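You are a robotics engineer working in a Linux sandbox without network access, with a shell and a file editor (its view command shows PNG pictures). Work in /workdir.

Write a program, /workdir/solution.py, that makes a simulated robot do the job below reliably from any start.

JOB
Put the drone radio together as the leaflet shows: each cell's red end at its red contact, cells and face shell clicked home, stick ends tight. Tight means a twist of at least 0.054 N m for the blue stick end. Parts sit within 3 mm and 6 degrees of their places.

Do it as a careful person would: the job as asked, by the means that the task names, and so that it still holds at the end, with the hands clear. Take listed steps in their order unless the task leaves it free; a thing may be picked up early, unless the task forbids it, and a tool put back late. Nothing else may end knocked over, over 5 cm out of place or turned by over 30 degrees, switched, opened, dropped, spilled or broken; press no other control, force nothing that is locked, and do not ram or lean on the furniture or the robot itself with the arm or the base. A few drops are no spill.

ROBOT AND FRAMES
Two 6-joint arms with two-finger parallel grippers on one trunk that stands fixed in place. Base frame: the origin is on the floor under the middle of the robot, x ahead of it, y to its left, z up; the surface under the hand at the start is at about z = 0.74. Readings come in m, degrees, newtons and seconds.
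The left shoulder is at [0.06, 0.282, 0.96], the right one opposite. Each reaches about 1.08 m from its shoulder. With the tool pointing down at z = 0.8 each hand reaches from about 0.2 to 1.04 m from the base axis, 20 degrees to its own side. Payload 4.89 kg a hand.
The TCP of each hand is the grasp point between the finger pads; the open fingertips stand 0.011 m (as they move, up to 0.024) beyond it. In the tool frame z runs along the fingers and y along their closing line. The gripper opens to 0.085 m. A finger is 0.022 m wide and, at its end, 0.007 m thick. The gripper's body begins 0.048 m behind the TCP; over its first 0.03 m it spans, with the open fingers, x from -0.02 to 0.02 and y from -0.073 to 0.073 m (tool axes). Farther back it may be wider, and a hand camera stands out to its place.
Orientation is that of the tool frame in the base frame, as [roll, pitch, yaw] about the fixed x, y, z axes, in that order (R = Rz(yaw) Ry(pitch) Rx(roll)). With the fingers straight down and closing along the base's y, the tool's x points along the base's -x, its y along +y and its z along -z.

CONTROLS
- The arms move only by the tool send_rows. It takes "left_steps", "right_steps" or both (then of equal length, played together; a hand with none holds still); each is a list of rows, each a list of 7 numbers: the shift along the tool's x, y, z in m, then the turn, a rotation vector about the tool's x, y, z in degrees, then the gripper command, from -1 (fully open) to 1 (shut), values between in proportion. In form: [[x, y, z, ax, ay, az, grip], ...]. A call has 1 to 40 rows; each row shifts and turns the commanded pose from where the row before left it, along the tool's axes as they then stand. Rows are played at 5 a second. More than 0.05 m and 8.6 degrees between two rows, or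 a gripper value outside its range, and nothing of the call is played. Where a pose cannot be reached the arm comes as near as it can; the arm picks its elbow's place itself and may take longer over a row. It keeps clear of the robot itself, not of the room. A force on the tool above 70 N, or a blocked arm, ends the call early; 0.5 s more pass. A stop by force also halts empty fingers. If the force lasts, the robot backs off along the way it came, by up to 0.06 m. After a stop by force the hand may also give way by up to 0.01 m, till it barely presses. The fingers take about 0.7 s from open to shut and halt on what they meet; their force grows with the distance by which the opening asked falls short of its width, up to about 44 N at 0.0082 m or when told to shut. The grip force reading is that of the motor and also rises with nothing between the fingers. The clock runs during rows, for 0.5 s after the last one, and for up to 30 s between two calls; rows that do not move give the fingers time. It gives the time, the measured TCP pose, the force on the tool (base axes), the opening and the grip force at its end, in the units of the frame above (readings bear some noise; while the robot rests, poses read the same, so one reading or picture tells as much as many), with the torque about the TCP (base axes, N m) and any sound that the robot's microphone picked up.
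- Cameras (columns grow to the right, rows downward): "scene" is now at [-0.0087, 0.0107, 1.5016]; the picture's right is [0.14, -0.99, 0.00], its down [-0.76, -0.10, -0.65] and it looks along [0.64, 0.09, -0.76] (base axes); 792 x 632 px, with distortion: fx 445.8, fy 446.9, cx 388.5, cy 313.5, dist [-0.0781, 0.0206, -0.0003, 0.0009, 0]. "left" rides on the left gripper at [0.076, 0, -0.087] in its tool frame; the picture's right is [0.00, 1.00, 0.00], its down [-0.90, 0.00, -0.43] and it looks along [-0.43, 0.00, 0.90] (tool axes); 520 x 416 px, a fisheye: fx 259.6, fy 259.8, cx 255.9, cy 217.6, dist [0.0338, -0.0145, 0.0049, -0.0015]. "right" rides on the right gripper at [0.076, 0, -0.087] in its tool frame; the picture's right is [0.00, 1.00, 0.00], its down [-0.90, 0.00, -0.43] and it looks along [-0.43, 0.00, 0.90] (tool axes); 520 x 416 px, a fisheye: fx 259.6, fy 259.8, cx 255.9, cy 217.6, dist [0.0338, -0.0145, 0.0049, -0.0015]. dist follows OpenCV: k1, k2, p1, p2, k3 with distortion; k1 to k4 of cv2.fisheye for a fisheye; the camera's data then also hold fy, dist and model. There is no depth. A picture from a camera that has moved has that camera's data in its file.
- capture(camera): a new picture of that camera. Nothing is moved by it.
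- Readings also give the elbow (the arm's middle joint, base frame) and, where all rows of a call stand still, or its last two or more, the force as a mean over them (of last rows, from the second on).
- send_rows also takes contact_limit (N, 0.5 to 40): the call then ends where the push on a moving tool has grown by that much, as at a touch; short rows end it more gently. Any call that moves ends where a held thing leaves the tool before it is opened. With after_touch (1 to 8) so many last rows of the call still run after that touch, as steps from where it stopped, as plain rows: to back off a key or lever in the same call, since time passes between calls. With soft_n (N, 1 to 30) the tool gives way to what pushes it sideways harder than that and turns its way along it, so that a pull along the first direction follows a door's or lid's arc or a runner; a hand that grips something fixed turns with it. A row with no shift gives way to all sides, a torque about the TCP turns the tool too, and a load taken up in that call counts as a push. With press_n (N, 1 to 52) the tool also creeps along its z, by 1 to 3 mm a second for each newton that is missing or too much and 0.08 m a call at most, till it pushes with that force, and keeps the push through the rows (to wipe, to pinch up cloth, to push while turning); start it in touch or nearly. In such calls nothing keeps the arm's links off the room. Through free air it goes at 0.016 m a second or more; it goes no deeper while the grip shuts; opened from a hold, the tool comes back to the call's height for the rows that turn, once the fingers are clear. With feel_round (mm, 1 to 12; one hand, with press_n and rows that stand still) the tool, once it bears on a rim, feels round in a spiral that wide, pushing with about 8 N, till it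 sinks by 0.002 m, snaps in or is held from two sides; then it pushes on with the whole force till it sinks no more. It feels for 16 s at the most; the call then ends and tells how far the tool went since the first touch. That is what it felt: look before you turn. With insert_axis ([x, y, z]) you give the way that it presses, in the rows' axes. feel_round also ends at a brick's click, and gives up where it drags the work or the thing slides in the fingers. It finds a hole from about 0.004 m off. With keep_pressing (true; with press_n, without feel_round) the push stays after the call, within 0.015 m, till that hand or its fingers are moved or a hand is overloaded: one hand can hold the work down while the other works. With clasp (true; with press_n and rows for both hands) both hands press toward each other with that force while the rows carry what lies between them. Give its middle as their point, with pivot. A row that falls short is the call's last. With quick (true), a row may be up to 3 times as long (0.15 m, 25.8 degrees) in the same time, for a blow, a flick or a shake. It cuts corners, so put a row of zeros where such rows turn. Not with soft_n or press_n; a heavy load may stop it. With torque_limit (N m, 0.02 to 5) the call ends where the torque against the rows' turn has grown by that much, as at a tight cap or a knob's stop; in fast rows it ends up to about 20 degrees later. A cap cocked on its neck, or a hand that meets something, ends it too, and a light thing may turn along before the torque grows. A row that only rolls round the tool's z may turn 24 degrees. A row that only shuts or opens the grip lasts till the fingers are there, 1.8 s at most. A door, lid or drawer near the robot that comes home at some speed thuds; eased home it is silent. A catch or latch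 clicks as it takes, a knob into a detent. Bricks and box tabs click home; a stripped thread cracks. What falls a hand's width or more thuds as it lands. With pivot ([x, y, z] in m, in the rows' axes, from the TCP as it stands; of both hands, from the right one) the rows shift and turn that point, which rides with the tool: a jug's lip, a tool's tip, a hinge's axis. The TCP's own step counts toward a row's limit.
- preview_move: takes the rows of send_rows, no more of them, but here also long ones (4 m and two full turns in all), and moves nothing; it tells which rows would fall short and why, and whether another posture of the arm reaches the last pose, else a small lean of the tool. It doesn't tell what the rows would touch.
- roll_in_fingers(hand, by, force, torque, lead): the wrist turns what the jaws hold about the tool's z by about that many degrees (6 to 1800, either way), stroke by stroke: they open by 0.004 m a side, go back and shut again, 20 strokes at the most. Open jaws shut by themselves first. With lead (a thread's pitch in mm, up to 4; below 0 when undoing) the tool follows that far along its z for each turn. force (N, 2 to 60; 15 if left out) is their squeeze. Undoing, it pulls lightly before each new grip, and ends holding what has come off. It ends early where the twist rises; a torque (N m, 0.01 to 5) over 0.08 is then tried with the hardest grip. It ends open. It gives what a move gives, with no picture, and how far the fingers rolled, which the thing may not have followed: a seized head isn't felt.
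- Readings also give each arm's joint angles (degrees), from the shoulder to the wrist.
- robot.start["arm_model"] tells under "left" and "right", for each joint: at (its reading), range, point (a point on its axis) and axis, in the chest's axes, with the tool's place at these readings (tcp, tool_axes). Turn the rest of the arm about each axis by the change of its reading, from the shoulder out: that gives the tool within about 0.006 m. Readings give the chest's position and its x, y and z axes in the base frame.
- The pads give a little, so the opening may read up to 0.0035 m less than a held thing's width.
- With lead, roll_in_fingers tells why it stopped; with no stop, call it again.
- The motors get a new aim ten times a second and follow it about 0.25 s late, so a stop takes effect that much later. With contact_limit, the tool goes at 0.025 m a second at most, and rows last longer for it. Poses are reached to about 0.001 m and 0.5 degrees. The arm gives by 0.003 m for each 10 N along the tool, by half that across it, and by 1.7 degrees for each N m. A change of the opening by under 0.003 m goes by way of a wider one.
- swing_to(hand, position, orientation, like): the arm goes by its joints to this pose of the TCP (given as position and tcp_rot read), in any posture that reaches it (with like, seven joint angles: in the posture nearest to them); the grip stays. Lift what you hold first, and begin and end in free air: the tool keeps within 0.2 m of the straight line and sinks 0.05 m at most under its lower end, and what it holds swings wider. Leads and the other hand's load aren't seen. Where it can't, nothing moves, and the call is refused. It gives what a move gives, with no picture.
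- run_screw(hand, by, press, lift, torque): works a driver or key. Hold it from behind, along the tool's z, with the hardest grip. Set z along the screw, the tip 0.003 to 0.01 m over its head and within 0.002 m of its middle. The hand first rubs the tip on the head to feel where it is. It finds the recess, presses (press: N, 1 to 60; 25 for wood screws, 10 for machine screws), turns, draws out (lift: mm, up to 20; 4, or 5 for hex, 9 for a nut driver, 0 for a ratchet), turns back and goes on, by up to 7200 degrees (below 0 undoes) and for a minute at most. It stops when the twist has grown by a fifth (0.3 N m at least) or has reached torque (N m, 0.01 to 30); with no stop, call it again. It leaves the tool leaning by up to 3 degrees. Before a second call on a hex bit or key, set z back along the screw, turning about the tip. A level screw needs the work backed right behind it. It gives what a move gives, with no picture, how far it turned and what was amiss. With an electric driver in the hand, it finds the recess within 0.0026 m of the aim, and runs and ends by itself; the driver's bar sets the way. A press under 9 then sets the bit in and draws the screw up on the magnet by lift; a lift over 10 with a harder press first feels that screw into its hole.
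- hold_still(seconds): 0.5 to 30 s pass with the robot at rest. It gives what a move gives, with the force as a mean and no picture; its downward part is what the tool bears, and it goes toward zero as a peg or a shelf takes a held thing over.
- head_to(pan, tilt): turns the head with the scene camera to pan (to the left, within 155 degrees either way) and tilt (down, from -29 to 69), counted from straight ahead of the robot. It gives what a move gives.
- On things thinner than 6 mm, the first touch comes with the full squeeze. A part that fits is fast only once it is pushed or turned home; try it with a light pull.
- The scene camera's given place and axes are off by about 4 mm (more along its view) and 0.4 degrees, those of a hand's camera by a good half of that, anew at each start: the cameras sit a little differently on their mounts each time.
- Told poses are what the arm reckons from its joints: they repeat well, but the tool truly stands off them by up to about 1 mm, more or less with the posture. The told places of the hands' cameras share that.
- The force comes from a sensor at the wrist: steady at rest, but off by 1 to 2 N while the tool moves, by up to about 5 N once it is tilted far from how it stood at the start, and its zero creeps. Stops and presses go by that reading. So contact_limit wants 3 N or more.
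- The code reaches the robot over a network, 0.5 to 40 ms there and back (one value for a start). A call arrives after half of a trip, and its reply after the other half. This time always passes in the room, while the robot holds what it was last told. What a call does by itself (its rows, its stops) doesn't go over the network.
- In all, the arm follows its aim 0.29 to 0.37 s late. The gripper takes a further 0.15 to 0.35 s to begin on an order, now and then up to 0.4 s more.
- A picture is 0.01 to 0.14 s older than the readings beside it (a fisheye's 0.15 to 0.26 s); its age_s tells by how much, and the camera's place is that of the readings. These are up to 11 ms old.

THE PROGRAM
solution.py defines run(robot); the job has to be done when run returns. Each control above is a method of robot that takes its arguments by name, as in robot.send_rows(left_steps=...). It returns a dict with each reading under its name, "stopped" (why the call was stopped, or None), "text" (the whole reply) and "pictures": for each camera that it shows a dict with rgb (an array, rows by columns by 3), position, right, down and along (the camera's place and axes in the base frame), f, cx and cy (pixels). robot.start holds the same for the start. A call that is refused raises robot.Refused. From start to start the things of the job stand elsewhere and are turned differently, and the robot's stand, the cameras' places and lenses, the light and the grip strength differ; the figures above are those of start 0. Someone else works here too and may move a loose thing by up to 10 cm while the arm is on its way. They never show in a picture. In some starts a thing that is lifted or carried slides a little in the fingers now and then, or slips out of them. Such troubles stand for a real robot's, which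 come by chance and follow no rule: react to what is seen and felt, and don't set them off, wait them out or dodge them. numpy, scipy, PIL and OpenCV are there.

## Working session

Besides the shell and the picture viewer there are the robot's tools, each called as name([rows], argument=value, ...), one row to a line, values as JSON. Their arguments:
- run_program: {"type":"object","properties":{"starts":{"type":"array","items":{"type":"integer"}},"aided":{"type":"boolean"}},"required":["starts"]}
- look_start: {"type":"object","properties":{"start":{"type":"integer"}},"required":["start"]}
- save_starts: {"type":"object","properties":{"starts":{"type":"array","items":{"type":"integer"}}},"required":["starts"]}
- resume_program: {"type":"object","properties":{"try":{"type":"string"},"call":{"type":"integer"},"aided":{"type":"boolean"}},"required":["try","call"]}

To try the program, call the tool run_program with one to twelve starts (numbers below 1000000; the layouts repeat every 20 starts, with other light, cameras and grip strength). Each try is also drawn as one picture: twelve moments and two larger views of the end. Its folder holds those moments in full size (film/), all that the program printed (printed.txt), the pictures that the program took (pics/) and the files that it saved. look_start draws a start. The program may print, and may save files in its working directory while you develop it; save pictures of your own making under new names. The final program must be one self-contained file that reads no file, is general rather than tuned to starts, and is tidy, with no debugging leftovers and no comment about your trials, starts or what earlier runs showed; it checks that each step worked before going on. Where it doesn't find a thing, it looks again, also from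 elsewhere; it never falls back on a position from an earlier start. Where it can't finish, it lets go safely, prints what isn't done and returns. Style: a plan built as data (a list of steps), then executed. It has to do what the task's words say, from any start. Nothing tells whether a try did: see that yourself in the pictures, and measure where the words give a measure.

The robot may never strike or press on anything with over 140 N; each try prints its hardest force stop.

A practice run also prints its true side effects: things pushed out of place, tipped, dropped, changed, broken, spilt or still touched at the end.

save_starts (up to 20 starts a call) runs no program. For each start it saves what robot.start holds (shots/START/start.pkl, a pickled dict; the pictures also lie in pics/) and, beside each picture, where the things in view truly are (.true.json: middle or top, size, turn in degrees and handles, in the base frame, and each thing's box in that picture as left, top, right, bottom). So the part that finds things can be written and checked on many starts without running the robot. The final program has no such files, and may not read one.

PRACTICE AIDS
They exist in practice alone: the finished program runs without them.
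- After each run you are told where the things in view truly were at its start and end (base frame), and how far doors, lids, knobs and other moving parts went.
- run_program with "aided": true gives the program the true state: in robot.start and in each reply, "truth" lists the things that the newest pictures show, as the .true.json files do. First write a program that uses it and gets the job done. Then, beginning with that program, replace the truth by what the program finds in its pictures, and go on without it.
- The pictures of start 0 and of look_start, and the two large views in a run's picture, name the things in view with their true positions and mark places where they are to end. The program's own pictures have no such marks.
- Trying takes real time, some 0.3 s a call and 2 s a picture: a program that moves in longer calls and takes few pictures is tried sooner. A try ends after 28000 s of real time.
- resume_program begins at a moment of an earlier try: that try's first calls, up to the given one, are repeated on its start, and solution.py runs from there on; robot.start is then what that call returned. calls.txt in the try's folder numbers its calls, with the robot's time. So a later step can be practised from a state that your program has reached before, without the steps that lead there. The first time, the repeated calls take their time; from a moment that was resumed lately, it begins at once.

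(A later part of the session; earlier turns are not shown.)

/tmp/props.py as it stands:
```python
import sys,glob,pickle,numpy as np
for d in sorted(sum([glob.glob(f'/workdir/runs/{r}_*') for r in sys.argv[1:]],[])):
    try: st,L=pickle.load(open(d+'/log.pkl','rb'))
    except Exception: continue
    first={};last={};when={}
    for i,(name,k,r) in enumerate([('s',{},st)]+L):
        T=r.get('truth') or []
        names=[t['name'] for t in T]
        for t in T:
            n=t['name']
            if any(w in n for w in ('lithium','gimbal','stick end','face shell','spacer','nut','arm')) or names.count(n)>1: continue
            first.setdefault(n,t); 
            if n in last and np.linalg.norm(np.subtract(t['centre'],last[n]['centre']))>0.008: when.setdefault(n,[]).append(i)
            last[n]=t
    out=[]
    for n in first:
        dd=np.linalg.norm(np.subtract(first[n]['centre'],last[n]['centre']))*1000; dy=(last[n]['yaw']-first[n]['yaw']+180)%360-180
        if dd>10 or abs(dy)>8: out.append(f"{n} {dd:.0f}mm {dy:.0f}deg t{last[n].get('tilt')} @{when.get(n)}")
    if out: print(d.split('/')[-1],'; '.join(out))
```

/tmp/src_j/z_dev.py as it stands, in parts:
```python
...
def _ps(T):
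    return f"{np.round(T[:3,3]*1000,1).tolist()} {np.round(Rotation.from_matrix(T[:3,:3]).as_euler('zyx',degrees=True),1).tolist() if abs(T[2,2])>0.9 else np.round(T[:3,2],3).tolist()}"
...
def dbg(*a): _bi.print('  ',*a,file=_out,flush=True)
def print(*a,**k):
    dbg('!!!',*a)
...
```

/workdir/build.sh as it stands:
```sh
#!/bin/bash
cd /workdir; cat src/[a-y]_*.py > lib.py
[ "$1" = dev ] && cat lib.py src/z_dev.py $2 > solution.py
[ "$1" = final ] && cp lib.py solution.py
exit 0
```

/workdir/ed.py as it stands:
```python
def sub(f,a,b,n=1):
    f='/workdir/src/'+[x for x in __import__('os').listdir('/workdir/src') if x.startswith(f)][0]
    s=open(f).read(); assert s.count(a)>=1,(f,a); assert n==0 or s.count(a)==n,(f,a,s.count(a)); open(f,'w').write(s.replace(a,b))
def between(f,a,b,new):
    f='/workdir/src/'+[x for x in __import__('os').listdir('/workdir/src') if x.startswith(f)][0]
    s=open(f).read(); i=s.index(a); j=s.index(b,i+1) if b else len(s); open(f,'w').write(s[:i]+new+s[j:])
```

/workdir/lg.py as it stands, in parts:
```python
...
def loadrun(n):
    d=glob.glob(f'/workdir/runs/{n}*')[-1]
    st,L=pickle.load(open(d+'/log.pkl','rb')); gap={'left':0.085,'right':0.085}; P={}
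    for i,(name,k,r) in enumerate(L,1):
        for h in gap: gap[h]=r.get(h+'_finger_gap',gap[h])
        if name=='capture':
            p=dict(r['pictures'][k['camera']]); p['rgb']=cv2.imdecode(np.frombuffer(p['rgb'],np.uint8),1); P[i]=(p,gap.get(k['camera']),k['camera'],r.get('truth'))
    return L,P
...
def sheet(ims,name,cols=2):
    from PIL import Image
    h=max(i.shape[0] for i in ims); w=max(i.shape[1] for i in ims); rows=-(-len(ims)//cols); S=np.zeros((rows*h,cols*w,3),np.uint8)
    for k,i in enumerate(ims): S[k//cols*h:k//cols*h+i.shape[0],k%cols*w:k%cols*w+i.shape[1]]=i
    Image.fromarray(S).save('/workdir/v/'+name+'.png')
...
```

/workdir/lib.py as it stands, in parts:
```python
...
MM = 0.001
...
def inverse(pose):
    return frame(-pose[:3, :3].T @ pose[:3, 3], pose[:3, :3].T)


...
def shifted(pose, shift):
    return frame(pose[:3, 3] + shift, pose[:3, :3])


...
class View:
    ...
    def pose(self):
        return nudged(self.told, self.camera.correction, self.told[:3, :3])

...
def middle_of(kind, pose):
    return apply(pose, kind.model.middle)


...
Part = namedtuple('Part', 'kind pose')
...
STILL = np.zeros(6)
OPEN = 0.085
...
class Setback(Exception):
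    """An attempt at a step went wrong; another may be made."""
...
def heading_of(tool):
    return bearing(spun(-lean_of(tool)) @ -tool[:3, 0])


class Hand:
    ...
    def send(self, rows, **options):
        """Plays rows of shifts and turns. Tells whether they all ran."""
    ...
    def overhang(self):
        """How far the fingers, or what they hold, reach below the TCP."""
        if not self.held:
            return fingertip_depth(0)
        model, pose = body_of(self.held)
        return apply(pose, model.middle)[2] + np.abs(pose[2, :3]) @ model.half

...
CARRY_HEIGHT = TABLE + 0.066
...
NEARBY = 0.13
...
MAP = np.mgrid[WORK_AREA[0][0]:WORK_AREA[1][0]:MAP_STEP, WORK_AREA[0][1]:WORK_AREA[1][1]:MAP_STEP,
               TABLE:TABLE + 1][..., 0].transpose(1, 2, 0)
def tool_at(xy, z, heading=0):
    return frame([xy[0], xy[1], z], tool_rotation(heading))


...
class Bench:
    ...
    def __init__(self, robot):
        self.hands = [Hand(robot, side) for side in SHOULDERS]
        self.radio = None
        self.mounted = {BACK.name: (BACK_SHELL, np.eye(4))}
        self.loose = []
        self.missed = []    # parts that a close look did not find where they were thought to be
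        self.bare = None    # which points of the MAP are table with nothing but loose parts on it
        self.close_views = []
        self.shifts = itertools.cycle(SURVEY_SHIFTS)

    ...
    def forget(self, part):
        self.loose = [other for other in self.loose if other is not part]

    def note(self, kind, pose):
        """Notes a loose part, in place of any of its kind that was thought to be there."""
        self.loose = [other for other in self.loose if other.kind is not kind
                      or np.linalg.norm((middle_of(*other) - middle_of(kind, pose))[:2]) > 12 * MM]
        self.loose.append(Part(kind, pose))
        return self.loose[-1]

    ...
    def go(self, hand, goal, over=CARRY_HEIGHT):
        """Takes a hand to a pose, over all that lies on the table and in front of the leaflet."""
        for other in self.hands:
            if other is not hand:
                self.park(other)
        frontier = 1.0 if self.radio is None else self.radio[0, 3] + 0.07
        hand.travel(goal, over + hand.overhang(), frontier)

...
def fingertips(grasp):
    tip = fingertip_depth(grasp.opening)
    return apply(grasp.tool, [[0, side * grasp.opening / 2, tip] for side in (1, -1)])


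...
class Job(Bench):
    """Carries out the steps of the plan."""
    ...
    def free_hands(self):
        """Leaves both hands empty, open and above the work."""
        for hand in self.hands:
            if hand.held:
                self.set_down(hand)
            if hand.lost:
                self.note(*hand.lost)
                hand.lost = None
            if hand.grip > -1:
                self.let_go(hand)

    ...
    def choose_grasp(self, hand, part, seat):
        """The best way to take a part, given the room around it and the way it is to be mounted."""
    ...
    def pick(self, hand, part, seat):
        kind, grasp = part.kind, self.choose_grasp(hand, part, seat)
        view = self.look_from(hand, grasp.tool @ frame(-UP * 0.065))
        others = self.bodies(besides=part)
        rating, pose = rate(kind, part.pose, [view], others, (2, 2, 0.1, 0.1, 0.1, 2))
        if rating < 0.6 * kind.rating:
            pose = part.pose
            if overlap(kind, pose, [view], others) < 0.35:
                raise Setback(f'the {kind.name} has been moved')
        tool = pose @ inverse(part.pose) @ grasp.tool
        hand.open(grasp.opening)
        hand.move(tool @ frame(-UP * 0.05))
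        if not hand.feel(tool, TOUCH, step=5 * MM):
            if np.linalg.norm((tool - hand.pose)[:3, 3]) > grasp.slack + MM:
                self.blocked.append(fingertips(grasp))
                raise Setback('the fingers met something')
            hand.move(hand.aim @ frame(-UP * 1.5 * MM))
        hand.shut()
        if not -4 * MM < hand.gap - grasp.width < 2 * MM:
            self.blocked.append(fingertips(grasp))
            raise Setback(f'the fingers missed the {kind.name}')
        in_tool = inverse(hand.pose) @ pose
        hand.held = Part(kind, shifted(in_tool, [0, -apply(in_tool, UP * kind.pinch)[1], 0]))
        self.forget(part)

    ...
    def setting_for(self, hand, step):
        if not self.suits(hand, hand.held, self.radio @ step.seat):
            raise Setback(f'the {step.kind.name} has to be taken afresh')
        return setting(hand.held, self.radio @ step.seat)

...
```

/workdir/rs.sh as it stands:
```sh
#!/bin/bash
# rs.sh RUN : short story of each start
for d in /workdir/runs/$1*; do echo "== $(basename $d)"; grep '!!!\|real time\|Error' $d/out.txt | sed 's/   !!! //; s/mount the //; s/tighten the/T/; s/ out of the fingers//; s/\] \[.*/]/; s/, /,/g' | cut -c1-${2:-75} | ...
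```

View /workdir/v/a.png

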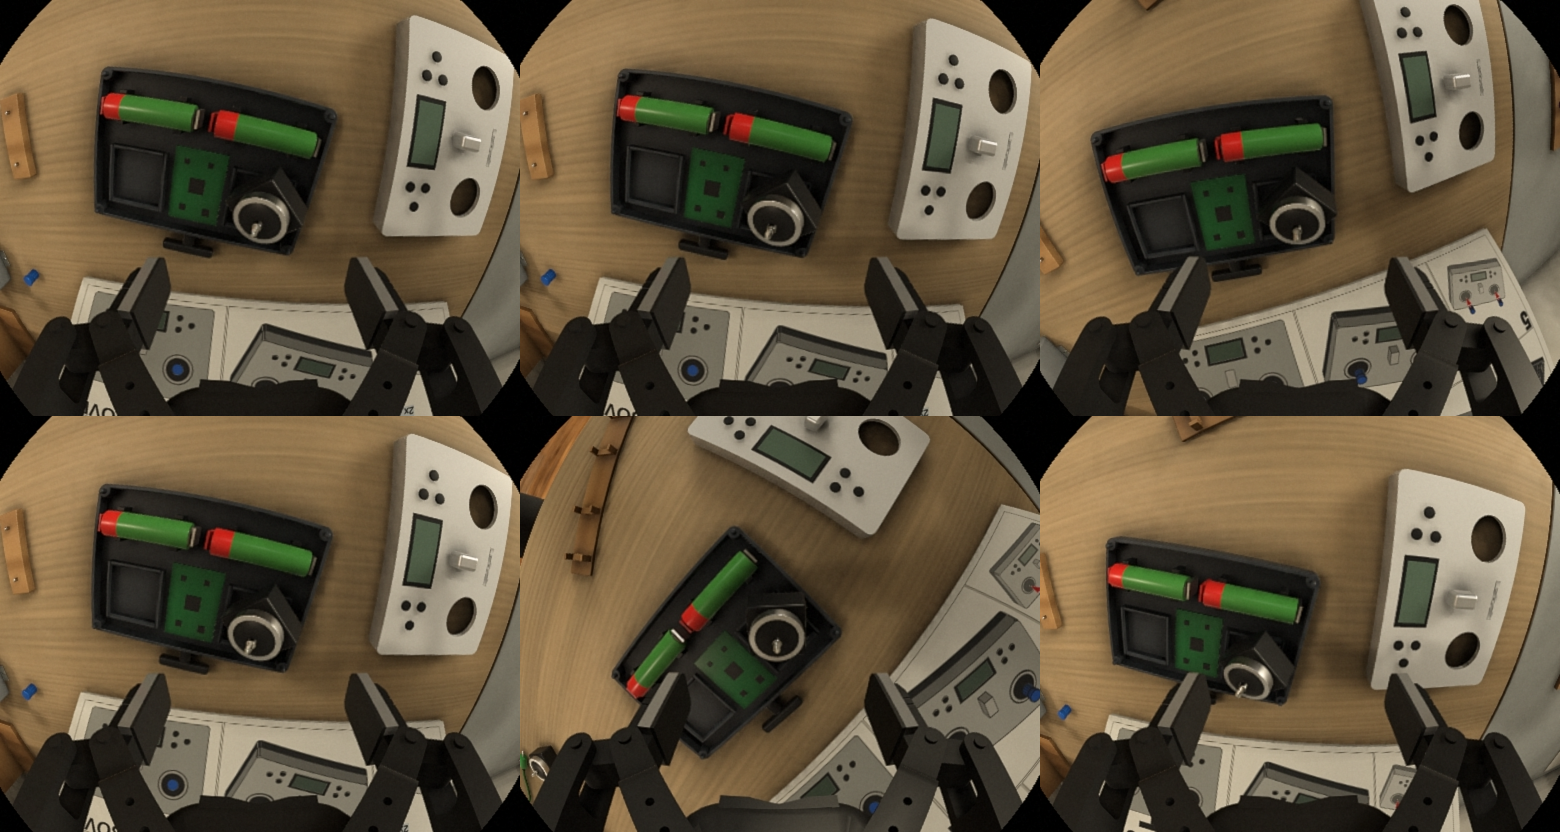

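```bash
cd /workdir && python - <<'E'
from ed import *
sub('f_','''        self.loose = [other for other in self.loose if other.kind is not kind
                      or np.linalg.norm((middle_of(*other) - middle_of(kind, pose))[:2]) > 12 * MM]
''','''        for other in self.loose:
            gap = np.linalg.norm((middle_of(*other) - middle_of(kind, pose))[:2])
            if other.kind is kind and gap < (NEARBY if other is self.dropped else 12 * MM):
                self.forget(other)
''')
sub('f_','''        self.missed = [] ''','''        self.dropped = None  # the loose part that is only known by where it left the fingers
        self.missed = [] ''')
sub('f_',"self.missed = []    #","self.missed = []     #")
sub('f_',"self.bare = None    # which points of the MAP are table with nothing but loose parts on it","self.bare = None     # which points of the MAP are table with only loose parts on it")
sub('g_','''                self.note(*hand.lost)
                hand.lost = None
''','''                self.dropped, hand.lost = self.note(*hand.lost), None
''')
sub('g_','''                self.blocked.append(fingertips(grasp))
                raise Setback('the fingers met something')''','''                raise Setback('the fingers met something')''')
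sub('g_','''            self.blocked.append(fingertips(grasp))
            raise Setback(f'the fingers missed''','''            raise Setback(f'the fingers missed''')
sub('g_','''        kind, grasp = part.kind, self.choose_grasp(hand, part, seat)
''','''        """Takes a part. The grasp counts as blocked until it has worked."""
        kind, grasp = part.kind, self.choose_grasp(hand, part, seat)
        self.blocked.append(fingertips(grasp))
''')
sub('g_','''        in_tool = inverse(hand.pose) @ pose
        hand.held = Part(kind, shifted(in_tool''','''        self.blocked.pop()
        in_tool = inverse(hand.pose) @ pose
        hand.held = Part(kind, shifted(in_tool''')
E
cat > x_radio.py <<'E'
_bring=Job.bring; _dropped={}; _rng=None
def _bring2(self,hand,step):
    global _rng
    if _rng is None: _rng=np.random.default_rng(int(self.radio[0,3]*1e7))
    if step.name not in _dropped:
        tool=self.setting_for(hand,step); _dropped[step.name]=1
        h=CARRY_HEIGHT+hand.overhang()
        off=_rng.normal(0,1,2)*_rng.choice([0.006,0.015,0.03]); spin=_rng.choice([0,_rng.uniform(-45,45)])
        self.go(hand,tool_at(tool[:2,3]+off,h,heading_of(tool)+spin))
        dbg('!!! DROP',step.name,np.round(off/MM),round(spin),_ps(hand.pose@hand.held.pose))
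        g=float(1-2*(hand.gap+0.01)/OPEN)
        hand.robot.send_rows(**{hand.side+'_steps':[[0,0,0,0,0,0,g]]*3})
        hand.send([STILL]*5)
    _bring(self,hand,step)
Job.bring=_bring2
E
./build.sh dev x_radio.py && python -c "import solution" && awk 'length>100' lib.py
```

```text
(no output)
```

run_program(starts=[522,525,527,530,533,534,535,538,539,540], aided=true)

```text
start 522: the program ran to its end; ended at 1277 s after 528 calls; force stops 0; side effects: none; picture: runs/040_start522/film.png
truly, at the start (base frame, m): radio back shell middle [0.668, 0.097, 0.751], turned -104.0 degrees; stick gimbal middle [0.517, -0.169, 0.762], turned 140.0 degrees; stick gimbal middle [0.54, -0.022, 0.762], turned 74.0 degrees; lithium cell middle [0.495, 0.238, 0.751], turned 177.0 degrees; lithium cell middle [0.478, -0.013, 0.749], turned 87.0 degrees; radio face shell middle [0.631, 0.301, 0.757], turned -2.0 degrees; blue stick end middle [0.607, -0.213, 0.749], turned 62.0 degrees; blue stick end middle [0.782, -0.136, 0.749], turned 36.0 degrees; red plug middle [0.57, -0.222, 0.746], turned 180.0 degrees; yellow plug middle [0.625, -0.28, 0.746], turned 180.0 degrees; blue plug middle [0.515, -0.267, 0.746], turned 180.0 degrees; cell rest middle [0.475, 0.178, 0.749], turned -71.0 degrees; peg block middle [0.62, -0.085, 0.747], turned -90.0 degrees; green plug middle [0.46, -0.23, 0.746], turned 180.0 degrees; radio leaflet middle [0.893, 0.152, 0.873], turned -96.0 degrees; purple spacer middle [0.588, 0.561, 0.763], turned -90.0 degrees
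truly, at the end (base frame, m): radio back shell middle [0.667, 0.096, 0.751], turned -105.0 degrees; stick gimbal middle [0.666, 0.047, 0.766], turned -16.0 degrees; stick gimbal middle [0.69, 0.14, 0.766], turned 74.0 degrees; radio face shell middle [0.657, 0.099, 0.771], turned -105.0 degrees; blue stick end middle [0.69, 0.14, 0.79], turned -95.0 degrees; blue stick end middle [0.666, 0.047, 0.79], turned 8.0 degrees; purple spacer middle [0.538, 0.561, 0.763], turned -90.0 degrees; brass thumb nut middle [0.538, 0.609, 0.753], turned -90.0 degrees; purple spacer middle [0.588, 0.561, 0.763], turned -90.0 degrees; brass thumb nut middle [0.588, 0.609, 0.753], turned -90.0 degrees; orange motor arm middle [0.533, 0.724, 0.757], turned -90.0 degrees; purple spacer middle [0.638, 0.561, 0.763], turned -90.0 degrees; brass thumb nut middle [0.638, 0.609, 0.753], turned -90.0 degrees; peg board middle [0.638, 0.585, 0.747], turned -90.0 degrees

start 525: the program ran to its end; ended at 1555 s after 644 calls; force stops 0; side effects: none; picture: runs/040_start525/film.png
truly, at the start (base frame, m): radio back shell middle [0.624, 0.055, 0.751], turned -117.0 degrees; stick gimbal middle [0.694, -0.179, 0.762], turned -12.0 degrees; stick gimbal middle [0.476, -0.161, 0.762], turned 177.0 degrees; lithium cell middle [0.412, 0.26, 0.749], turned 176.0 degrees; lithium cell middle [0.466, -0.059, 0.749], turned -57.0 degrees; radio face shell middle [0.578, 0.359, 0.757], turned 101.0 degrees; blue stick end middle [0.589, -0.154, 0.759], turned 63.0 degrees; blue stick end middle [0.674, -0.125, 0.749], turned 30.0 degrees; yellow plug middle [0.575, -0.33, 0.746], turned 180.0 degrees; red plug middle [0.52, -0.272, 0.746], turned 180.0 degrees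; peg block middle [0.554, -0.148, 0.747], turned -83.0 degrees; blue plug middle [0.465, -0.317, 0.746], turned 180.0 degrees; green plug middle [0.41, -0.28, 0.746], turned 180.0 degrees; cell rest middle [0.435, 0.08, 0.749], turned -90.0 degrees; radio leaflet middle [0.865, 0.072, 0.873], turned -85.0 degrees; purple spacer middle [0.588, 0.511, 0.763], turned -90.0 degrees
truly, at the end (base frame, m): radio back shell middle [0.629, 0.055, 0.751], turned -116.0 degrees; stick gimbal middle [0.66, 0.093, 0.766], turned -27.0 degrees; stick gimbal middle [0.618, 0.007, 0.766], turned 153.0 degrees; radio face shell middle [0.619, 0.06, 0.771], turned -116.0 degrees; blue stick end middle [0.618, 0.007, 0.79], turned 83.0 degrees; blue stick end middle [0.66, 0.093, 0.79], turned 105.0 degrees; purple spacer middle [0.488, 0.511, 0.763], turned -90.0 degrees; brass thumb nut middle [0.488, 0.559, 0.753], turned -90.0 degrees; purple spacer middle [0.538, 0.511, 0.763], turned -90.0 degrees; brass thumb nut middle [0.538, 0.559, 0.753], turned -90.0 degrees; orange motor arm middle [0.483, 0.674, 0.757], turned -90.0 degrees; purple spacer middle [0.588, 0.511, 0.763], turned -90.0 degrees; brass thumb nut middle [0.588, 0.559, 0.753], turned -90.0 degrees; silver motor arm middle [0.548, 0.674, 0.757], turned -90.0 degrees; blue plug middle [0.465, -0.317, 0.746], turned 180.0 degrees; peg board middle [0.588, 0.535, 0.747], turned -90.0 degrees

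start 527: the program ran to its end; ended at 1396 s after 558 calls; force stops 0; side effects: none; picture: runs/040_start527/film.png
truly, at the start (base frame, m): radio back shell middle [0.579, 0.168, 0.751], turned -94.0 degrees; stick gimbal middle [0.425, -0.01, 0.762], turned -31.0 degrees; stick gimbal middle [0.42, -0.157, 0.762], turned 13.0 degrees; lithium cell middle [0.423, 0.291, 0.749], turned -89.0 degrees; lithium cell middle [0.414, 0.066, 0.751], turned -177.0 degrees; radio face shell middle [0.599, 0.419, 0.757], turned 79.0 degrees; blue stick end middle [0.537, 0.051, 0.749], turned -145.0 degrees; blue stick end middle [0.538, -0.045, 0.749], turned 34.0 degrees; purple spacer middle [0.638, 0.561, 0.763], turned -90.0 degrees; purple spacer middle [0.588, 0.561, 0.763], turned -90.0 degrees; red antenna middle [0.688, 0.609, 0.777], turned -90.0 degrees; purple spacer middle [0.538, 0.561, 0.763], turned -90.0 degrees; yellow plug middle [0.575, -0.28, 0.746], turned 180.0 degrees; brass thumb nut middle [0.638, 0.609, 0.753], turned -90.0 degrees; peg board middle [0.588, 0.585, 0.747], turned -90.0 degrees; brass thumb nut middle [0.588, 0.609, 0.753], turned -90.0 degrees
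truly, at the end (base frame, m): radio back shell middle [0.587, 0.165, 0.751], turned -94.0 degrees; stick gimbal middle [0.602, 0.212, 0.766], turned -5.0 degrees; stick gimbal middle [0.595, 0.116, 0.766], turned -5.0 degrees; radio face shell middle [0.576, 0.166, 0.771], turned -94.0 degrees; blue stick end middle [0.602, 0.212, 0.79], turned 73.0 degrees; blue stick end middle [0.595, 0.116, 0.79], turned 36.0 degrees; purple spacer middle [0.488, 0.561, 0.763], turned -90.0 degrees; brass thumb nut middle [0.488, 0.609, 0.753], turned -90.0 degrees; purple spacer middle [0.538, 0.561, 0.763], turned -90.0 degrees; brass thumb nut middle [0.538, 0.609, 0.753], turned -90.0 degrees; orange motor arm middle [0.483, 0.724, 0.757], turned -90.0 degrees; purple spacer middle [0.588, 0.561, 0.763], turned -90.0 degrees; brass thumb nut middle [0.588, 0.609, 0.753], turned -90.0 degrees; peg board middle [0.588, 0.585, 0.747], turned -90.0 degrees; silver motor arm middle [0.548, 0.724, 0.757], turned -90.0 degrees; purple spacer middle [0.638, 0.561, 0.763], turned -90.0 degrees

start 530: the program ran to its end; ended at 1453 s after 591 calls; force stops 0; side effects: none; picture: runs/040_start530/film.png
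truly, at the start (base frame, m): radio back shell middle [0.667, 0.069, 0.751], turned -90.0 degrees; stick gimbal middle [0.676, -0.079, 0.762], turned -18.0 degrees; stick gimbal middle [0.429, 0.095, 0.762], turned -23.0 degrees; lithium cell middle [0.543, 0.073, 0.752], turned 18.0 degrees; lithium cell middle [0.441, -0.007, 0.749], turned -75.0 degrees; radio face shell middle [0.532, 0.278, 0.757], turned -151.0 degrees; blue stick end middle [0.51, -0.124, 0.749], turned 41.0 degrees; blue stick end middle [0.664, -0.239, 0.749], turned 149.0 degrees; purple spacer middle [0.688, 0.511, 0.763], turned -90.0 degrees; purple spacer middle [0.638, 0.511, 0.763], turned -90.0 degrees; red antenna middle [0.738, 0.559, 0.777], turned -90.0 degrees; purple spacer middle [0.588, 0.511, 0.763], turned -90.0 degrees; green plug middle [0.46, -0.28, 0.746], turned 180.0 degrees; red plug middle [0.57, -0.272, 0.746], turned 180.0 degrees; blue plug middle [0.515, -0.317, 0.746], turned 180.0 degrees; peg board middle [0.638, 0.535, 0.747], turned -90.0 degrees
truly, at the end (base frame, m): radio back shell middle [0.667, 0.07, 0.751], turned -91.0 degrees; stick gimbal middle [0.68, 0.117, 0.766], turned 88.0 degrees; stick gimbal middle [0.678, 0.021, 0.766], turned -2.0 degrees; radio face shell middle [0.657, 0.07, 0.771], turned -91.0 degrees; blue stick end middle [0.678, 0.021, 0.79], turned -117.0 degrees; blue stick end middle [0.68, 0.117, 0.79], turned 114.0 degrees; purple spacer middle [0.538, 0.511, 0.763], turned -90.0 degrees; brass thumb nut middle [0.538, 0.559, 0.753], turned -90.0 degrees; purple spacer middle [0.588, 0.511, 0.763], turned -90.0 degrees; orange motor arm middle [0.533, 0.674, 0.757], turned -90.0 degrees; brass thumb nut middle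 [0.588, 0.559, 0.753], turned -90.0 degrees; blue plug middle [0.515, -0.317, 0.746], turned 180.0 degrees; green plug middle [0.46, -0.28, 0.746], turned 180.0 degrees; purple spacer middle [0.638, 0.511, 0.763], turned -90.0 degrees; silver motor arm middle [0.598, 0.674, 0.757], turned -90.0 degrees; brass thumb nut middle [0.638, 0.559, 0.753], turned -90.0 degrees

start 533: the program ran to its end; ended at 1243 s after 514 calls; force stops 0; side effects: none; picture: runs/040_start533/film.png
truly, at the start (base frame, m): radio back shell middle [0.67, 0.183, 0.751], turned -80.0 degrees; stick gimbal middle [0.51, -0.017, 0.762], turned 2.0 degrees; stick gimbal middle [0.667, 0.025, 0.762], turned 47.0 degrees; lithium cell middle [0.502, 0.202, 0.751], turned -14.0 degrees; lithium cell middle [0.519, 0.063, 0.749], turned 178.0 degrees; radio face shell middle [0.652, 0.36, 0.757], turned -3.0 degrees; blue stick end middle [0.623, -0.122, 0.749], turned -74.0 degrees; blue stick end middle [0.779, 0.029, 0.749], turned -69.0 degrees; yellow plug middle [0.675, -0.23, 0.746], turned 180.0 degrees; red plug middle [0.62, -0.172, 0.746], turned 180.0 degrees; blue plug middle [0.565, -0.217, 0.746], turned 180.0 degrees; cell rest middle [0.533, 0.182, 0.749], turned -86.0 degrees; green plug middle [0.51, -0.18, 0.746], turned 180.0 degrees; peg block middle [0.67, -0.035, 0.747], turned -90.0 degrees; wiring chart middle [0.99, -0.4, 0.923], turned -90.0 degrees; radio leaflet middle [0.946, 0.217, 0.873], turned -101.0 degrees
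truly, at the end (base frame, m): radio back shell middle [0.663, 0.178, 0.751], turned -78.0 degrees; stick gimbal middle [0.684, 0.134, 0.766], turned 11.0 degrees; stick gimbal middle [0.664, 0.228, 0.766], turned 101.0 degrees; radio face shell middle [0.652, 0.176, 0.771], turned -77.0 degrees; blue stick end middle [0.684, 0.134, 0.79], turned -69.0 degrees; blue stick end middle [0.664, 0.228, 0.79], turned -175.0 degrees; purple spacer middle [0.588, 0.611, 0.763], turned -90.0 degrees; brass thumb nut middle [0.588, 0.659, 0.753], turned -90.0 degrees; purple spacer middle [0.638, 0.611, 0.763], turned -90.0 degrees

start 534: the program ran to its end; ended at 1571 s after 675 calls; force stops 0; side effects: none; picture: runs/040_start534/film.png
truly, at the start (base frame, m): radio back shell middle [0.589, 0.148, 0.751], turned -90.0 degrees; stick gimbal middle [0.433, 0.018, 0.762], turned -57.0 degrees; stick gimbal middle [0.474, 0.359, 0.762], turned -109.0 degrees; lithium cell middle [0.468, 0.242, 0.752], turned 161.0 degrees; lithium cell middle [0.367, 0.102, 0.749], turned 77.0 degrees; radio face shell middle [0.597, 0.356, 0.757], turned -96.0 degrees; blue stick end middle [0.462, -0.054, 0.749], turned -144.0 degrees; blue stick end middle [0.658, -0.014, 0.749], turned 164.0 degrees; peg block middle [0.57, -0.035, 0.747], turned -90.0 degrees; red plug middle [0.52, -0.172, 0.746], turned 180.0 degrees; purple spacer middle [0.488, 0.611, 0.763], turned -90.0 degrees; purple spacer middle [0.538, 0.611, 0.763], turned -90.0 degrees; cell rest middle [0.44, 0.188, 0.749], turned -92.0 degrees; purple spacer middle [0.588, 0.611, 0.763], turned -90.0 degrees; yellow plug middle [0.575, -0.23, 0.746], turned 180.0 degrees; blue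 plug middle [0.465, -0.217, 0.746], turned 180.0 degrees
truly, at the end (base frame, m): radio back shell middle [0.589, 0.147, 0.751], turned -90.0 degrees; stick gimbal middle [0.6, 0.099, 0.766], turned -91.0 degrees; stick gimbal middle [0.6, 0.195, 0.766], turned -91.0 degrees; radio face shell middle [0.578, 0.146, 0.771], turned -90.0 degrees; blue stick end middle [0.6, 0.195, 0.79], turned -95.0 degrees; blue stick end middle [0.6, 0.099, 0.79], turned 172.0 degrees; purple spacer middle [0.488, 0.611, 0.763], turned -90.0 degrees; purple spacer middle [0.538, 0.611, 0.763], turned -90.0 degrees; brass thumb nut middle [0.488, 0.659, 0.753], turned -90.0 degrees; brass thumb nut middle [0.538, 0.659, 0.753], turned -90.0 degrees; purple spacer middle [0.588, 0.611, 0.763], turned -90.0 degrees; orange motor arm middle [0.483, 0.774, 0.757], turned -90.0 degrees; brass thumb nut middle [0.588, 0.659, 0.753], turned -90.0 degrees; peg board middle [0.588, 0.635, 0.747], turned -90.0 degrees; purple spacer middle [0.638, 0.611, 0.763], turned -90.0 degrees; silver motor arm middle [0.548, 0.774, 0.757], turned -90.0 degrees

start 535: the program ran to its end; ended at 1114 s after 447 calls; force stops 0; side effects: none; picture: runs/040_start535/film.png
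truly, at the start (base frame, m): radio back shell middle [0.578, 0.048, 0.751], turned -96.0 degrees; stick gimbal middle [0.451, -0.117, 0.762], turned -179.0 degrees; stick gimbal middle [0.472, -0.193, 0.762], turned -151.0 degrees; lithium cell middle [0.417, 0.111, 0.751], turned -137.0 degrees; lithium cell middle [0.385, -0.011, 0.749], turned -132.0 degrees; radio face shell middle [0.547, 0.318, 0.757], turned -59.0 degrees; blue stick end middle [0.537, -0.125, 0.749], turned -45.0 degrees; blue stick end middle [0.642, -0.081, 0.759], turned -37.0 degrees; radio leaflet middle [0.828, 0.138, 0.873], turned -93.0 degrees; purple spacer middle [0.638, 0.511, 0.763], turned -90.0 degrees; yellow plug middle [0.575, -0.33, 0.746], turned -180.0 degrees; purple spacer middle [0.588, 0.511, 0.763], turned -90.0 degrees; wiring chart middle [0.89, -0.5, 0.923], turned -90.0 degrees; red antenna middle [0.688, 0.559, 0.777], turned -90.0 degrees; purple spacer middle [0.538, 0.511, 0.763], turned -90.0 degrees; red plug middle [0.52, -0.272, 0.746], turned -180.0 degrees
truly, at the end (base frame, m): radio back shell middle [0.578, 0.046, 0.751], turned -98.0 degrees; stick gimbal middle [0.596, 0.092, 0.766], turned 81.0 degrees; stick gimbal middle [0.582, -0.004, 0.766], turned 171.0 degrees; radio face shell middle [0.567, 0.047, 0.771], turned -98.0 degrees; blue stick end middle [0.582, -0.004, 0.79], turned -54.0 degrees; blue stick end middle [0.596, 0.092, 0.79], turned 110.0 degrees; purple spacer middle [0.488, 0.511, 0.763], turned -90.0 degrees; brass thumb nut middle [0.488, 0.559, 0.753], turned -90.0 degrees; purple spacer middle [0.538, 0.511, 0.763], turned -90.0 degrees; brass thumb nut middle [0.538, 0.559, 0.753], turned -90.0 degrees; orange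 motor arm middle [0.483, 0.674, 0.757], turned -90.0 degrees; purple spacer middle [0.588, 0.511, 0.763], turned -90.0 degrees; brass thumb nut middle [0.588, 0.559, 0.753], turned -90.0 degrees; silver motor arm middle [0.548, 0.674, 0.757], turned -90.0 degrees; blue plug middle [0.465, -0.317, 0.746], turned -180.0 degrees; peg board middle [0.588, 0.535, 0.747], turned -90.0 degrees

start 538: the program ran to its end; ended at 1430 s after 559 calls; force stops 0; side effects: none; picture: runs/040_start538/film.png
truly, at the start (base frame, m): radio back shell middle [0.751, 0.069, 0.751], turned -91.0 degrees; stick gimbal middle [0.597, -0.121, 0.762], turned -118.0 degrees; stick gimbal middle [0.828, -0.1, 0.762], turned 6.0 degrees; lithium cell middle [0.578, 0.207, 0.749], turned 163.0 degrees; lithium cell middle [0.616, -0.016, 0.749], turned 109.0 degrees; radio face shell middle [0.684, 0.281, 0.757], turned -8.0 degrees; blue stick end middle [0.665, -0.089, 0.749], turned -134.0 degrees; blue stick end middle [0.728, -0.184, 0.749], turned 19.0 degrees; green plug middle [0.56, -0.28, 0.746], turned 180.0 degrees; red plug middle [0.67, -0.272, 0.746], turned 180.0 degrees; blue plug middle [0.615, -0.317, 0.746], turned 180.0 degrees; peg block middle [0.72, -0.135, 0.747], turned -90.0 degrees; yellow plug middle [0.725, -0.33, 0.746], turned 180.0 degrees; cell rest middle [0.552, 0.051, 0.749], turned -82.0 degrees; purple spacer middle [0.638, 0.511, 0.763], turned -90.0 degrees; purple spacer middle [0.688, 0.511, 0.763], turned -90.0 degrees
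truly, at the end (base frame, m): radio back shell middle [0.766, 0.069, 0.751], turned -92.0 degrees; stick gimbal middle [0.777, 0.021, 0.766], turned -92.0 degrees; stick gimbal middle [0.779, 0.116, 0.766], turned -3.0 degrees; radio face shell middle [0.756, 0.069, 0.771], turned -92.0 degrees; blue stick end middle [0.777, 0.021, 0.79], turned 176.0 degrees; blue stick end middle [0.779, 0.116, 0.79], turned 107.0 degrees; purple spacer middle [0.638, 0.511, 0.763], turned -90.0 degrees; brass thumb nut middle [0.638, 0.559, 0.753], turned -90.0 degrees

start 539: the program ran to its end; ended at 1245 s after 527 calls; force stops 0; side effects: none; picture: runs/040_start539/film.png
truly, at the start (base frame, m): radio back shell middle [0.622, 0.12, 0.751], turned -83.0 degrees; stick gimbal middle [0.426, 0.009, 0.762], turned -49.0 degrees; stick gimbal middle [0.54, -0.149, 0.762], turned 156.0 degrees; lithium cell middle [0.449, 0.301, 0.751], turned 30.0 degrees; lithium cell middle [0.467, 0.189, 0.757], turned -64.0 degrees; radio face shell middle [0.599, 0.334, 0.757], turned -90.0 degrees; blue stick end middle [0.406, -0.097, 0.749], turned -109.0 degrees; blue stick end middle [0.709, -0.145, 0.749], turned -5.0 degrees; radio leaflet middle [0.83, 0.139, 0.873], turned -89.0 degrees; red plug middle [0.52, -0.222, 0.746], turned 180.0 degrees; blue plug middle [0.465, -0.267, 0.746], turned 180.0 degrees; yellow plug middle [0.575, -0.28, 0.746], turned 180.0 degrees; green plug middle [0.41, -0.23, 0.746], turned 180.0 degrees; peg block middle [0.57, -0.085, 0.747], turned -90.0 degrees; cell rest middle [0.444, 0.235, 0.749], turned -64.0 degrees; purple spacer middle [0.638, 0.561, 0.763], turned -90.0 degrees
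truly, at the end (base frame, m): radio back shell middle [0.622, 0.121, 0.751], turned -83.0 degrees; stick gimbal middle [0.627, 0.17, 0.766], turned 6.0 degrees; stick gimbal middle [0.639, 0.075, 0.766], turned -174.0 degrees; radio face shell middle [0.611, 0.12, 0.771], turned -83.0 degrees; blue stick end middle [0.627, 0.17, 0.79], turned -67.0 degrees; blue stick end middle [0.639, 0.075, 0.79], turned 37.0 degrees; purple spacer middle [0.488, 0.561, 0.763], turned -90.0 degrees; brass thumb nut middle [0.488, 0.609, 0.753], turned -90.0 degrees; purple spacer middle [0.538, 0.561, 0.763], turned -90.0 degrees; brass thumb nut middle [0.538, 0.609, 0.753], turned -90.0 degrees; orange motor arm middle [0.483, 0.724, 0.757], turned -90.0 degrees; purple spacer middle [0.588, 0.561, 0.763], turned -90.0 degrees; brass thumb nut middle [0.588, 0.609, 0.753], turned -90.0 degrees; peg board middle [0.588, 0.585, 0.747], turned -90.0 degrees; silver motor arm middle [0.548, 0.724, 0.757], turned -90.0 degrees; purple spacer middle [0.638, 0.561, 0.763], turned -90.0 degrees

start 540: the program ran to its end; ended at 1144 s after 475 calls; force stops 0; side effects: none; picture: runs/040_start540/film.png
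truly, at the start (base frame, m): radio back shell middle [0.662, 0.094, 0.751], turned -177.0 degrees; stick gimbal middle [0.682, -0.222, 0.762], turned 78.0 degrees; stick gimbal middle [0.704, -0.019, 0.762], turned -87.0 degrees; lithium cell middle [0.517, 0.072, 0.757], turned 82.0 degrees; lithium cell middle [0.596, -0.033, 0.749], turned -73.0 degrees; radio face shell middle [0.624, 0.272, 0.757], turned -5.0 degrees; blue stick end middle [0.664, -0.077, 0.749], turned -37.0 degrees; blue stick end middle [0.742, -0.082, 0.749], turned -132.0 degrees; red plug middle [0.62, -0.272, 0.746], turned 180.0 degrees; blue plug middle [0.565, -0.317, 0.746], turned 180.0 degrees; peg block middle [0.67, -0.135, 0.747], turned -90.0 degrees; green plug middle [0.51, -0.28, 0.746], turned 180.0 degrees; yellow plug middle [0.675, -0.33, 0.746], turned 180.0 degrees; cell rest middle [0.509, 0.021, 0.749], turned -98.0 degrees; radio leaflet middle [0.882, 0.013, 0.873], turned -95.0 degrees; purple spacer middle [0.638, 0.511, 0.763], turned -90.0 degrees
truly, at the end (base frame, m): radio back shell middle [0.664, 0.093, 0.751], turned -179.0 degrees; stick gimbal middle [0.712, 0.082, 0.766], turned 90.0 degrees; stick gimbal middle [0.616, 0.081, 0.766], turned 0.0 degrees; radio face shell middle [0.664, 0.103, 0.771], turned -179.0 degrees; blue stick end middle [0.616, 0.081, 0.79], turned -41.0 degrees; blue stick end middle [0.712, 0.082, 0.79], turned -137.0 degrees; purple spacer middle [0.588, 0.511, 0.763], turned -90.0 degrees; brass thumb nut middle [0.588, 0.559, 0.753], turned -90.0 degrees; orange motor arm middle [0.583, 0.674, 0.757], turned -90.0 degrees; purple spacer middle [0.638, 0.511, 0.763], turned -90.0 degrees; brass thumb nut middle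 [0.638, 0.559, 0.753], turned -90.0 degrees; green plug middle [0.51, -0.28, 0.746], turned 180.0 degrees; blue plug middle [0.565, -0.317, 0.746], turned 180.0 degrees
```

```bash
cd /workdir; ./rs.sh 040 2500 | sed 's/DROP[^|]*|[^|]*slipped|//g; s/|real.*//; s/the fingers //g; s/has to be taken //g'; python /tmp/props.py 040; grep -h 'twists' runs/040_*/out.txt | awk '{print $NF}' | tr '\n' ' '
```

```text
== 040_start522
right cell: the cell afresh|2 left cell: the cell afresh|right gimbal: the gimbal afresh|left stick end: the stick end afresh|The radio is together.
== 040_start525
left gimbal: met something|2 face shell: it is not home|right stick end: the stick end afresh|right stick end: the stick end slipped|right stick end: the stick end afresh|left stick end: the stick end afresh|left stick end: missed the stick end|left stick end: the stick end afresh|left stick end: the stick end afresh|left stick end: the stick end slipped|2 left stick end: the stick end afresh|The radio is together.
== 040_start527
2 face shell: it is not home|2 right stick end: the stick end afresh|2 left stick end: the stick end afresh|The radio is together.
== 040_start530
right cell: met something|right cell: the cell afresh|left cell: the cell afresh|2 left gimbal: the gimbal afresh|face shell: the radio has been moved|2 right stick end: the stick end afresh|The radio is together.
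== 040_start533
right stick end: the stick end afresh|4 left stick end: the stick end afresh|The radio is together.
== 040_start534
left cell: met something|left cell: the cell afresh|left gimbal: the gimbal afresh|left gimbal: the gimbal slipped|face shell: the radio has been moved|right stick end: missed the stick end|right stick end: the stick end afresh|right stick end: the stick end slipped|right stick end: the stick end afresh|3 left stick end: the stick end afresh|left stick end: the stick end slipped|2 left stick end: the stick end afresh|The radio is together.
== 040_start535
right stick end: the stick end afresh|left stick end: the stick end afresh|The radio is together.
== 040_start538
right cell: the cell afresh|face shell: it is not home|right stick end: the stick end afresh|2 left stick end: the stick end afresh|The radio is together.
== 040_start539
right cell: the cell slipped|left gimbal: the gimbal afresh|2 face shell: the face shell slipped|left stick end: met something|left stick end: the stick end afresh|left stick end: the stick end slipped|2 left stick end: the stick end afresh|The radio is together.
== 040_start540
face shell: the radio has been moved|left stick end: the stick end afresh|The radio is together.
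040_start530 cell rest 11mm 5deg t0 @[71]
040_start538 radio back shell 15mm -1deg t0 @[280]
040_start539 radio leaflet 37mm -5deg t0 @[398]
0.088] 0.106] 0.096] 0.114] 0.11] 0.104] 0.101] 0.114] 0.086] 0.082] 0.094] 0.115] 0.116] ] 0.094] 0.099] 0.106] 0.106] ] 0.11] 
```

```bash
cd /workdir && awk '/^#386 /,/^#404 /' runs/040_start539/out.txt | grep -v 'fit rate' | cut -c1-230 | sed 's/shell\[[^]]*\]y[-0-9]*t[0-9.]* //g; s/m cell\[[^]]*\]y[-0-9]*t[0-9.]* //g; s/gimbal\[[^]]*\]y[-0-9]*t[0-9.]* //g'; python - <<'E'
from lg import *
L,P=loadrun('040_start539')
ids=[i for i in sorted(P) if 388<i<412]; print(ids)
sheet([P[i][0]['rgb'] for i in ids[:6]],'a',3)
E
```

```text
#386 t861 move<travel<go [7] l p[627.4,170.7,844.6] r[-180.0,-0.2,-179.6] F[0.28,0.05,-0.22] Tz0.01 g84.8/0 
#387 capture left look<look_from<look_twice
   T   ck end[723,173,747]y-87t86 ck end[640,75,790]y37t0
   fit measure_radio back 2 [611.1, 120.6, 739.9] [-83.0, -0.0, 0.0] d [-0.4, 0.1, -0.0] 0.0deg q0.88
   >>> left stick end 0.0 [-0.3  1.8  4.3] 0.7
#388 t864 move<travel<go [6] l p[612.2,198.2,844.6] r[-180.0,0.3,179.9] F[0.23,-0.11,-0.22] Tz0.0 g84.8/0 
#389 capture left look<look_from<look_twice
   T   ck end[723,173,747]y-87t86 ck end[640,75,790]y37t0
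#390 t866 move<travel<go [7] l p[646.4,162.2,844.6] r[180.0,-0.2,179.9] F[-0.05,0.16,0.27] Tz0.0 g84.8/0 
#391 capture left look<look_from<look_twice
   T   ck end[723,173,747]y-87t86 ck end[640,75,790]y37t0
   sight stick end 2  0.46 [720, 173, 749] 
   sight stick end 2 fallen 0.91 [722, 174, 747] [0.98, 0.18, -0.09]
#392 t872 move<travel<go [8] l p[686.8,209.1,905.0] r[180.0,-0.1,-179.6] F[0.04,-0.02,-0.17] Tz0.0 g84.8/0 
#393 capture left look<look_from<look_twice
   T   ck end[723,173,747]y-87t86 ck end[640,75,790]y37t0
#394 t874 move<travel<go [7] l p[721.5,173.6,905.3] r[-180.0,-0.1,179.9] F[0.13,0.11,0.08] Tz0.01 g84.8/0 
#395 capture left look<look_from<look_twice
   T   ck end[723,173,747]y-87t86 ck end[640,75,790]y37t0
   sight stick end 2  0.41 [724, 175, 744]  ; 0.00 [836, 107, 746]  ; 0.00 [860, 197, 751] 
   sight stick end 2 fallen 0.86 [723, 174, 745] [0.97, 0.22, 0.1] ; 0.00 [809, 116, 781] [0.8, -0.3, -0.52] ; 0.00 [799, 119, 795] [-0.41, 0.02, 0.91]
#396 t884 move<travel<go [13] l p[677.5,162.3,827.0] r[-180.0,30.1,-166.6] F[1.28,-1.01,1.62] Tz0.16 g84.8/0 
#397 capture left look<look_from<look_along
   T   ck end[723,173,747]y-87t86 ck end[640,75,790]y37t0
   grasp [724.7, 174.3, 767.7] [-13.3, -14.6, 176.6] h-167 [14.  26.   5.2]
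#398 t894 move<travel<go [36] l p[740.7,178.3,830.5] r[-180.0,14.9,12.8] F[-0.71,0.77,0.86] Tz0.02 g84.8/0 
#399 capture left look<look_from<pick
   T   ck end[723,173,747]y-87t86 ck end[640,75,790]y37t0
#400 t896 open<pick<mount [1] l p[740.7,178.3,830.4] r[179.9,14.9,12.9] F[-1.52,1.0,0.95] Tz0.03 g26.0/0 
#401 t898 move<pick<mount [5] l p[737.1,177.5,817.9] r[179.7,14.0,13.5] F[-2.98,0.9,4.43] Tz0.08 g26.0/0 
#402 t899 feel<pick<mount [12,4] l p[736.5,177.3,810.5] r[179.5,13.1,13.6] F[0.2,1.1,-1.2] Tz0.03 g26.0/0 stopped in row 4 (left hand): TOUCH
   !!! mount the left stick end: the fingers met something
#403 t901 move<let_go<free_hands [7] l p[742.9,178.9,845.4] r[179.5,13.2,13.6] F[-0.85,0.78,-0.49] Tz0.01 g26.0/0 
#404 t903 open<let_go<free_hands [1] l p[742.9,178.9,845.4] r[179.5,13.2,13.6] F[-0.9,0.79,-0.38] Tz0.02 g85.2/0 
[389, 391, 393, 395, 397, 399, 406, 408, 410]
```

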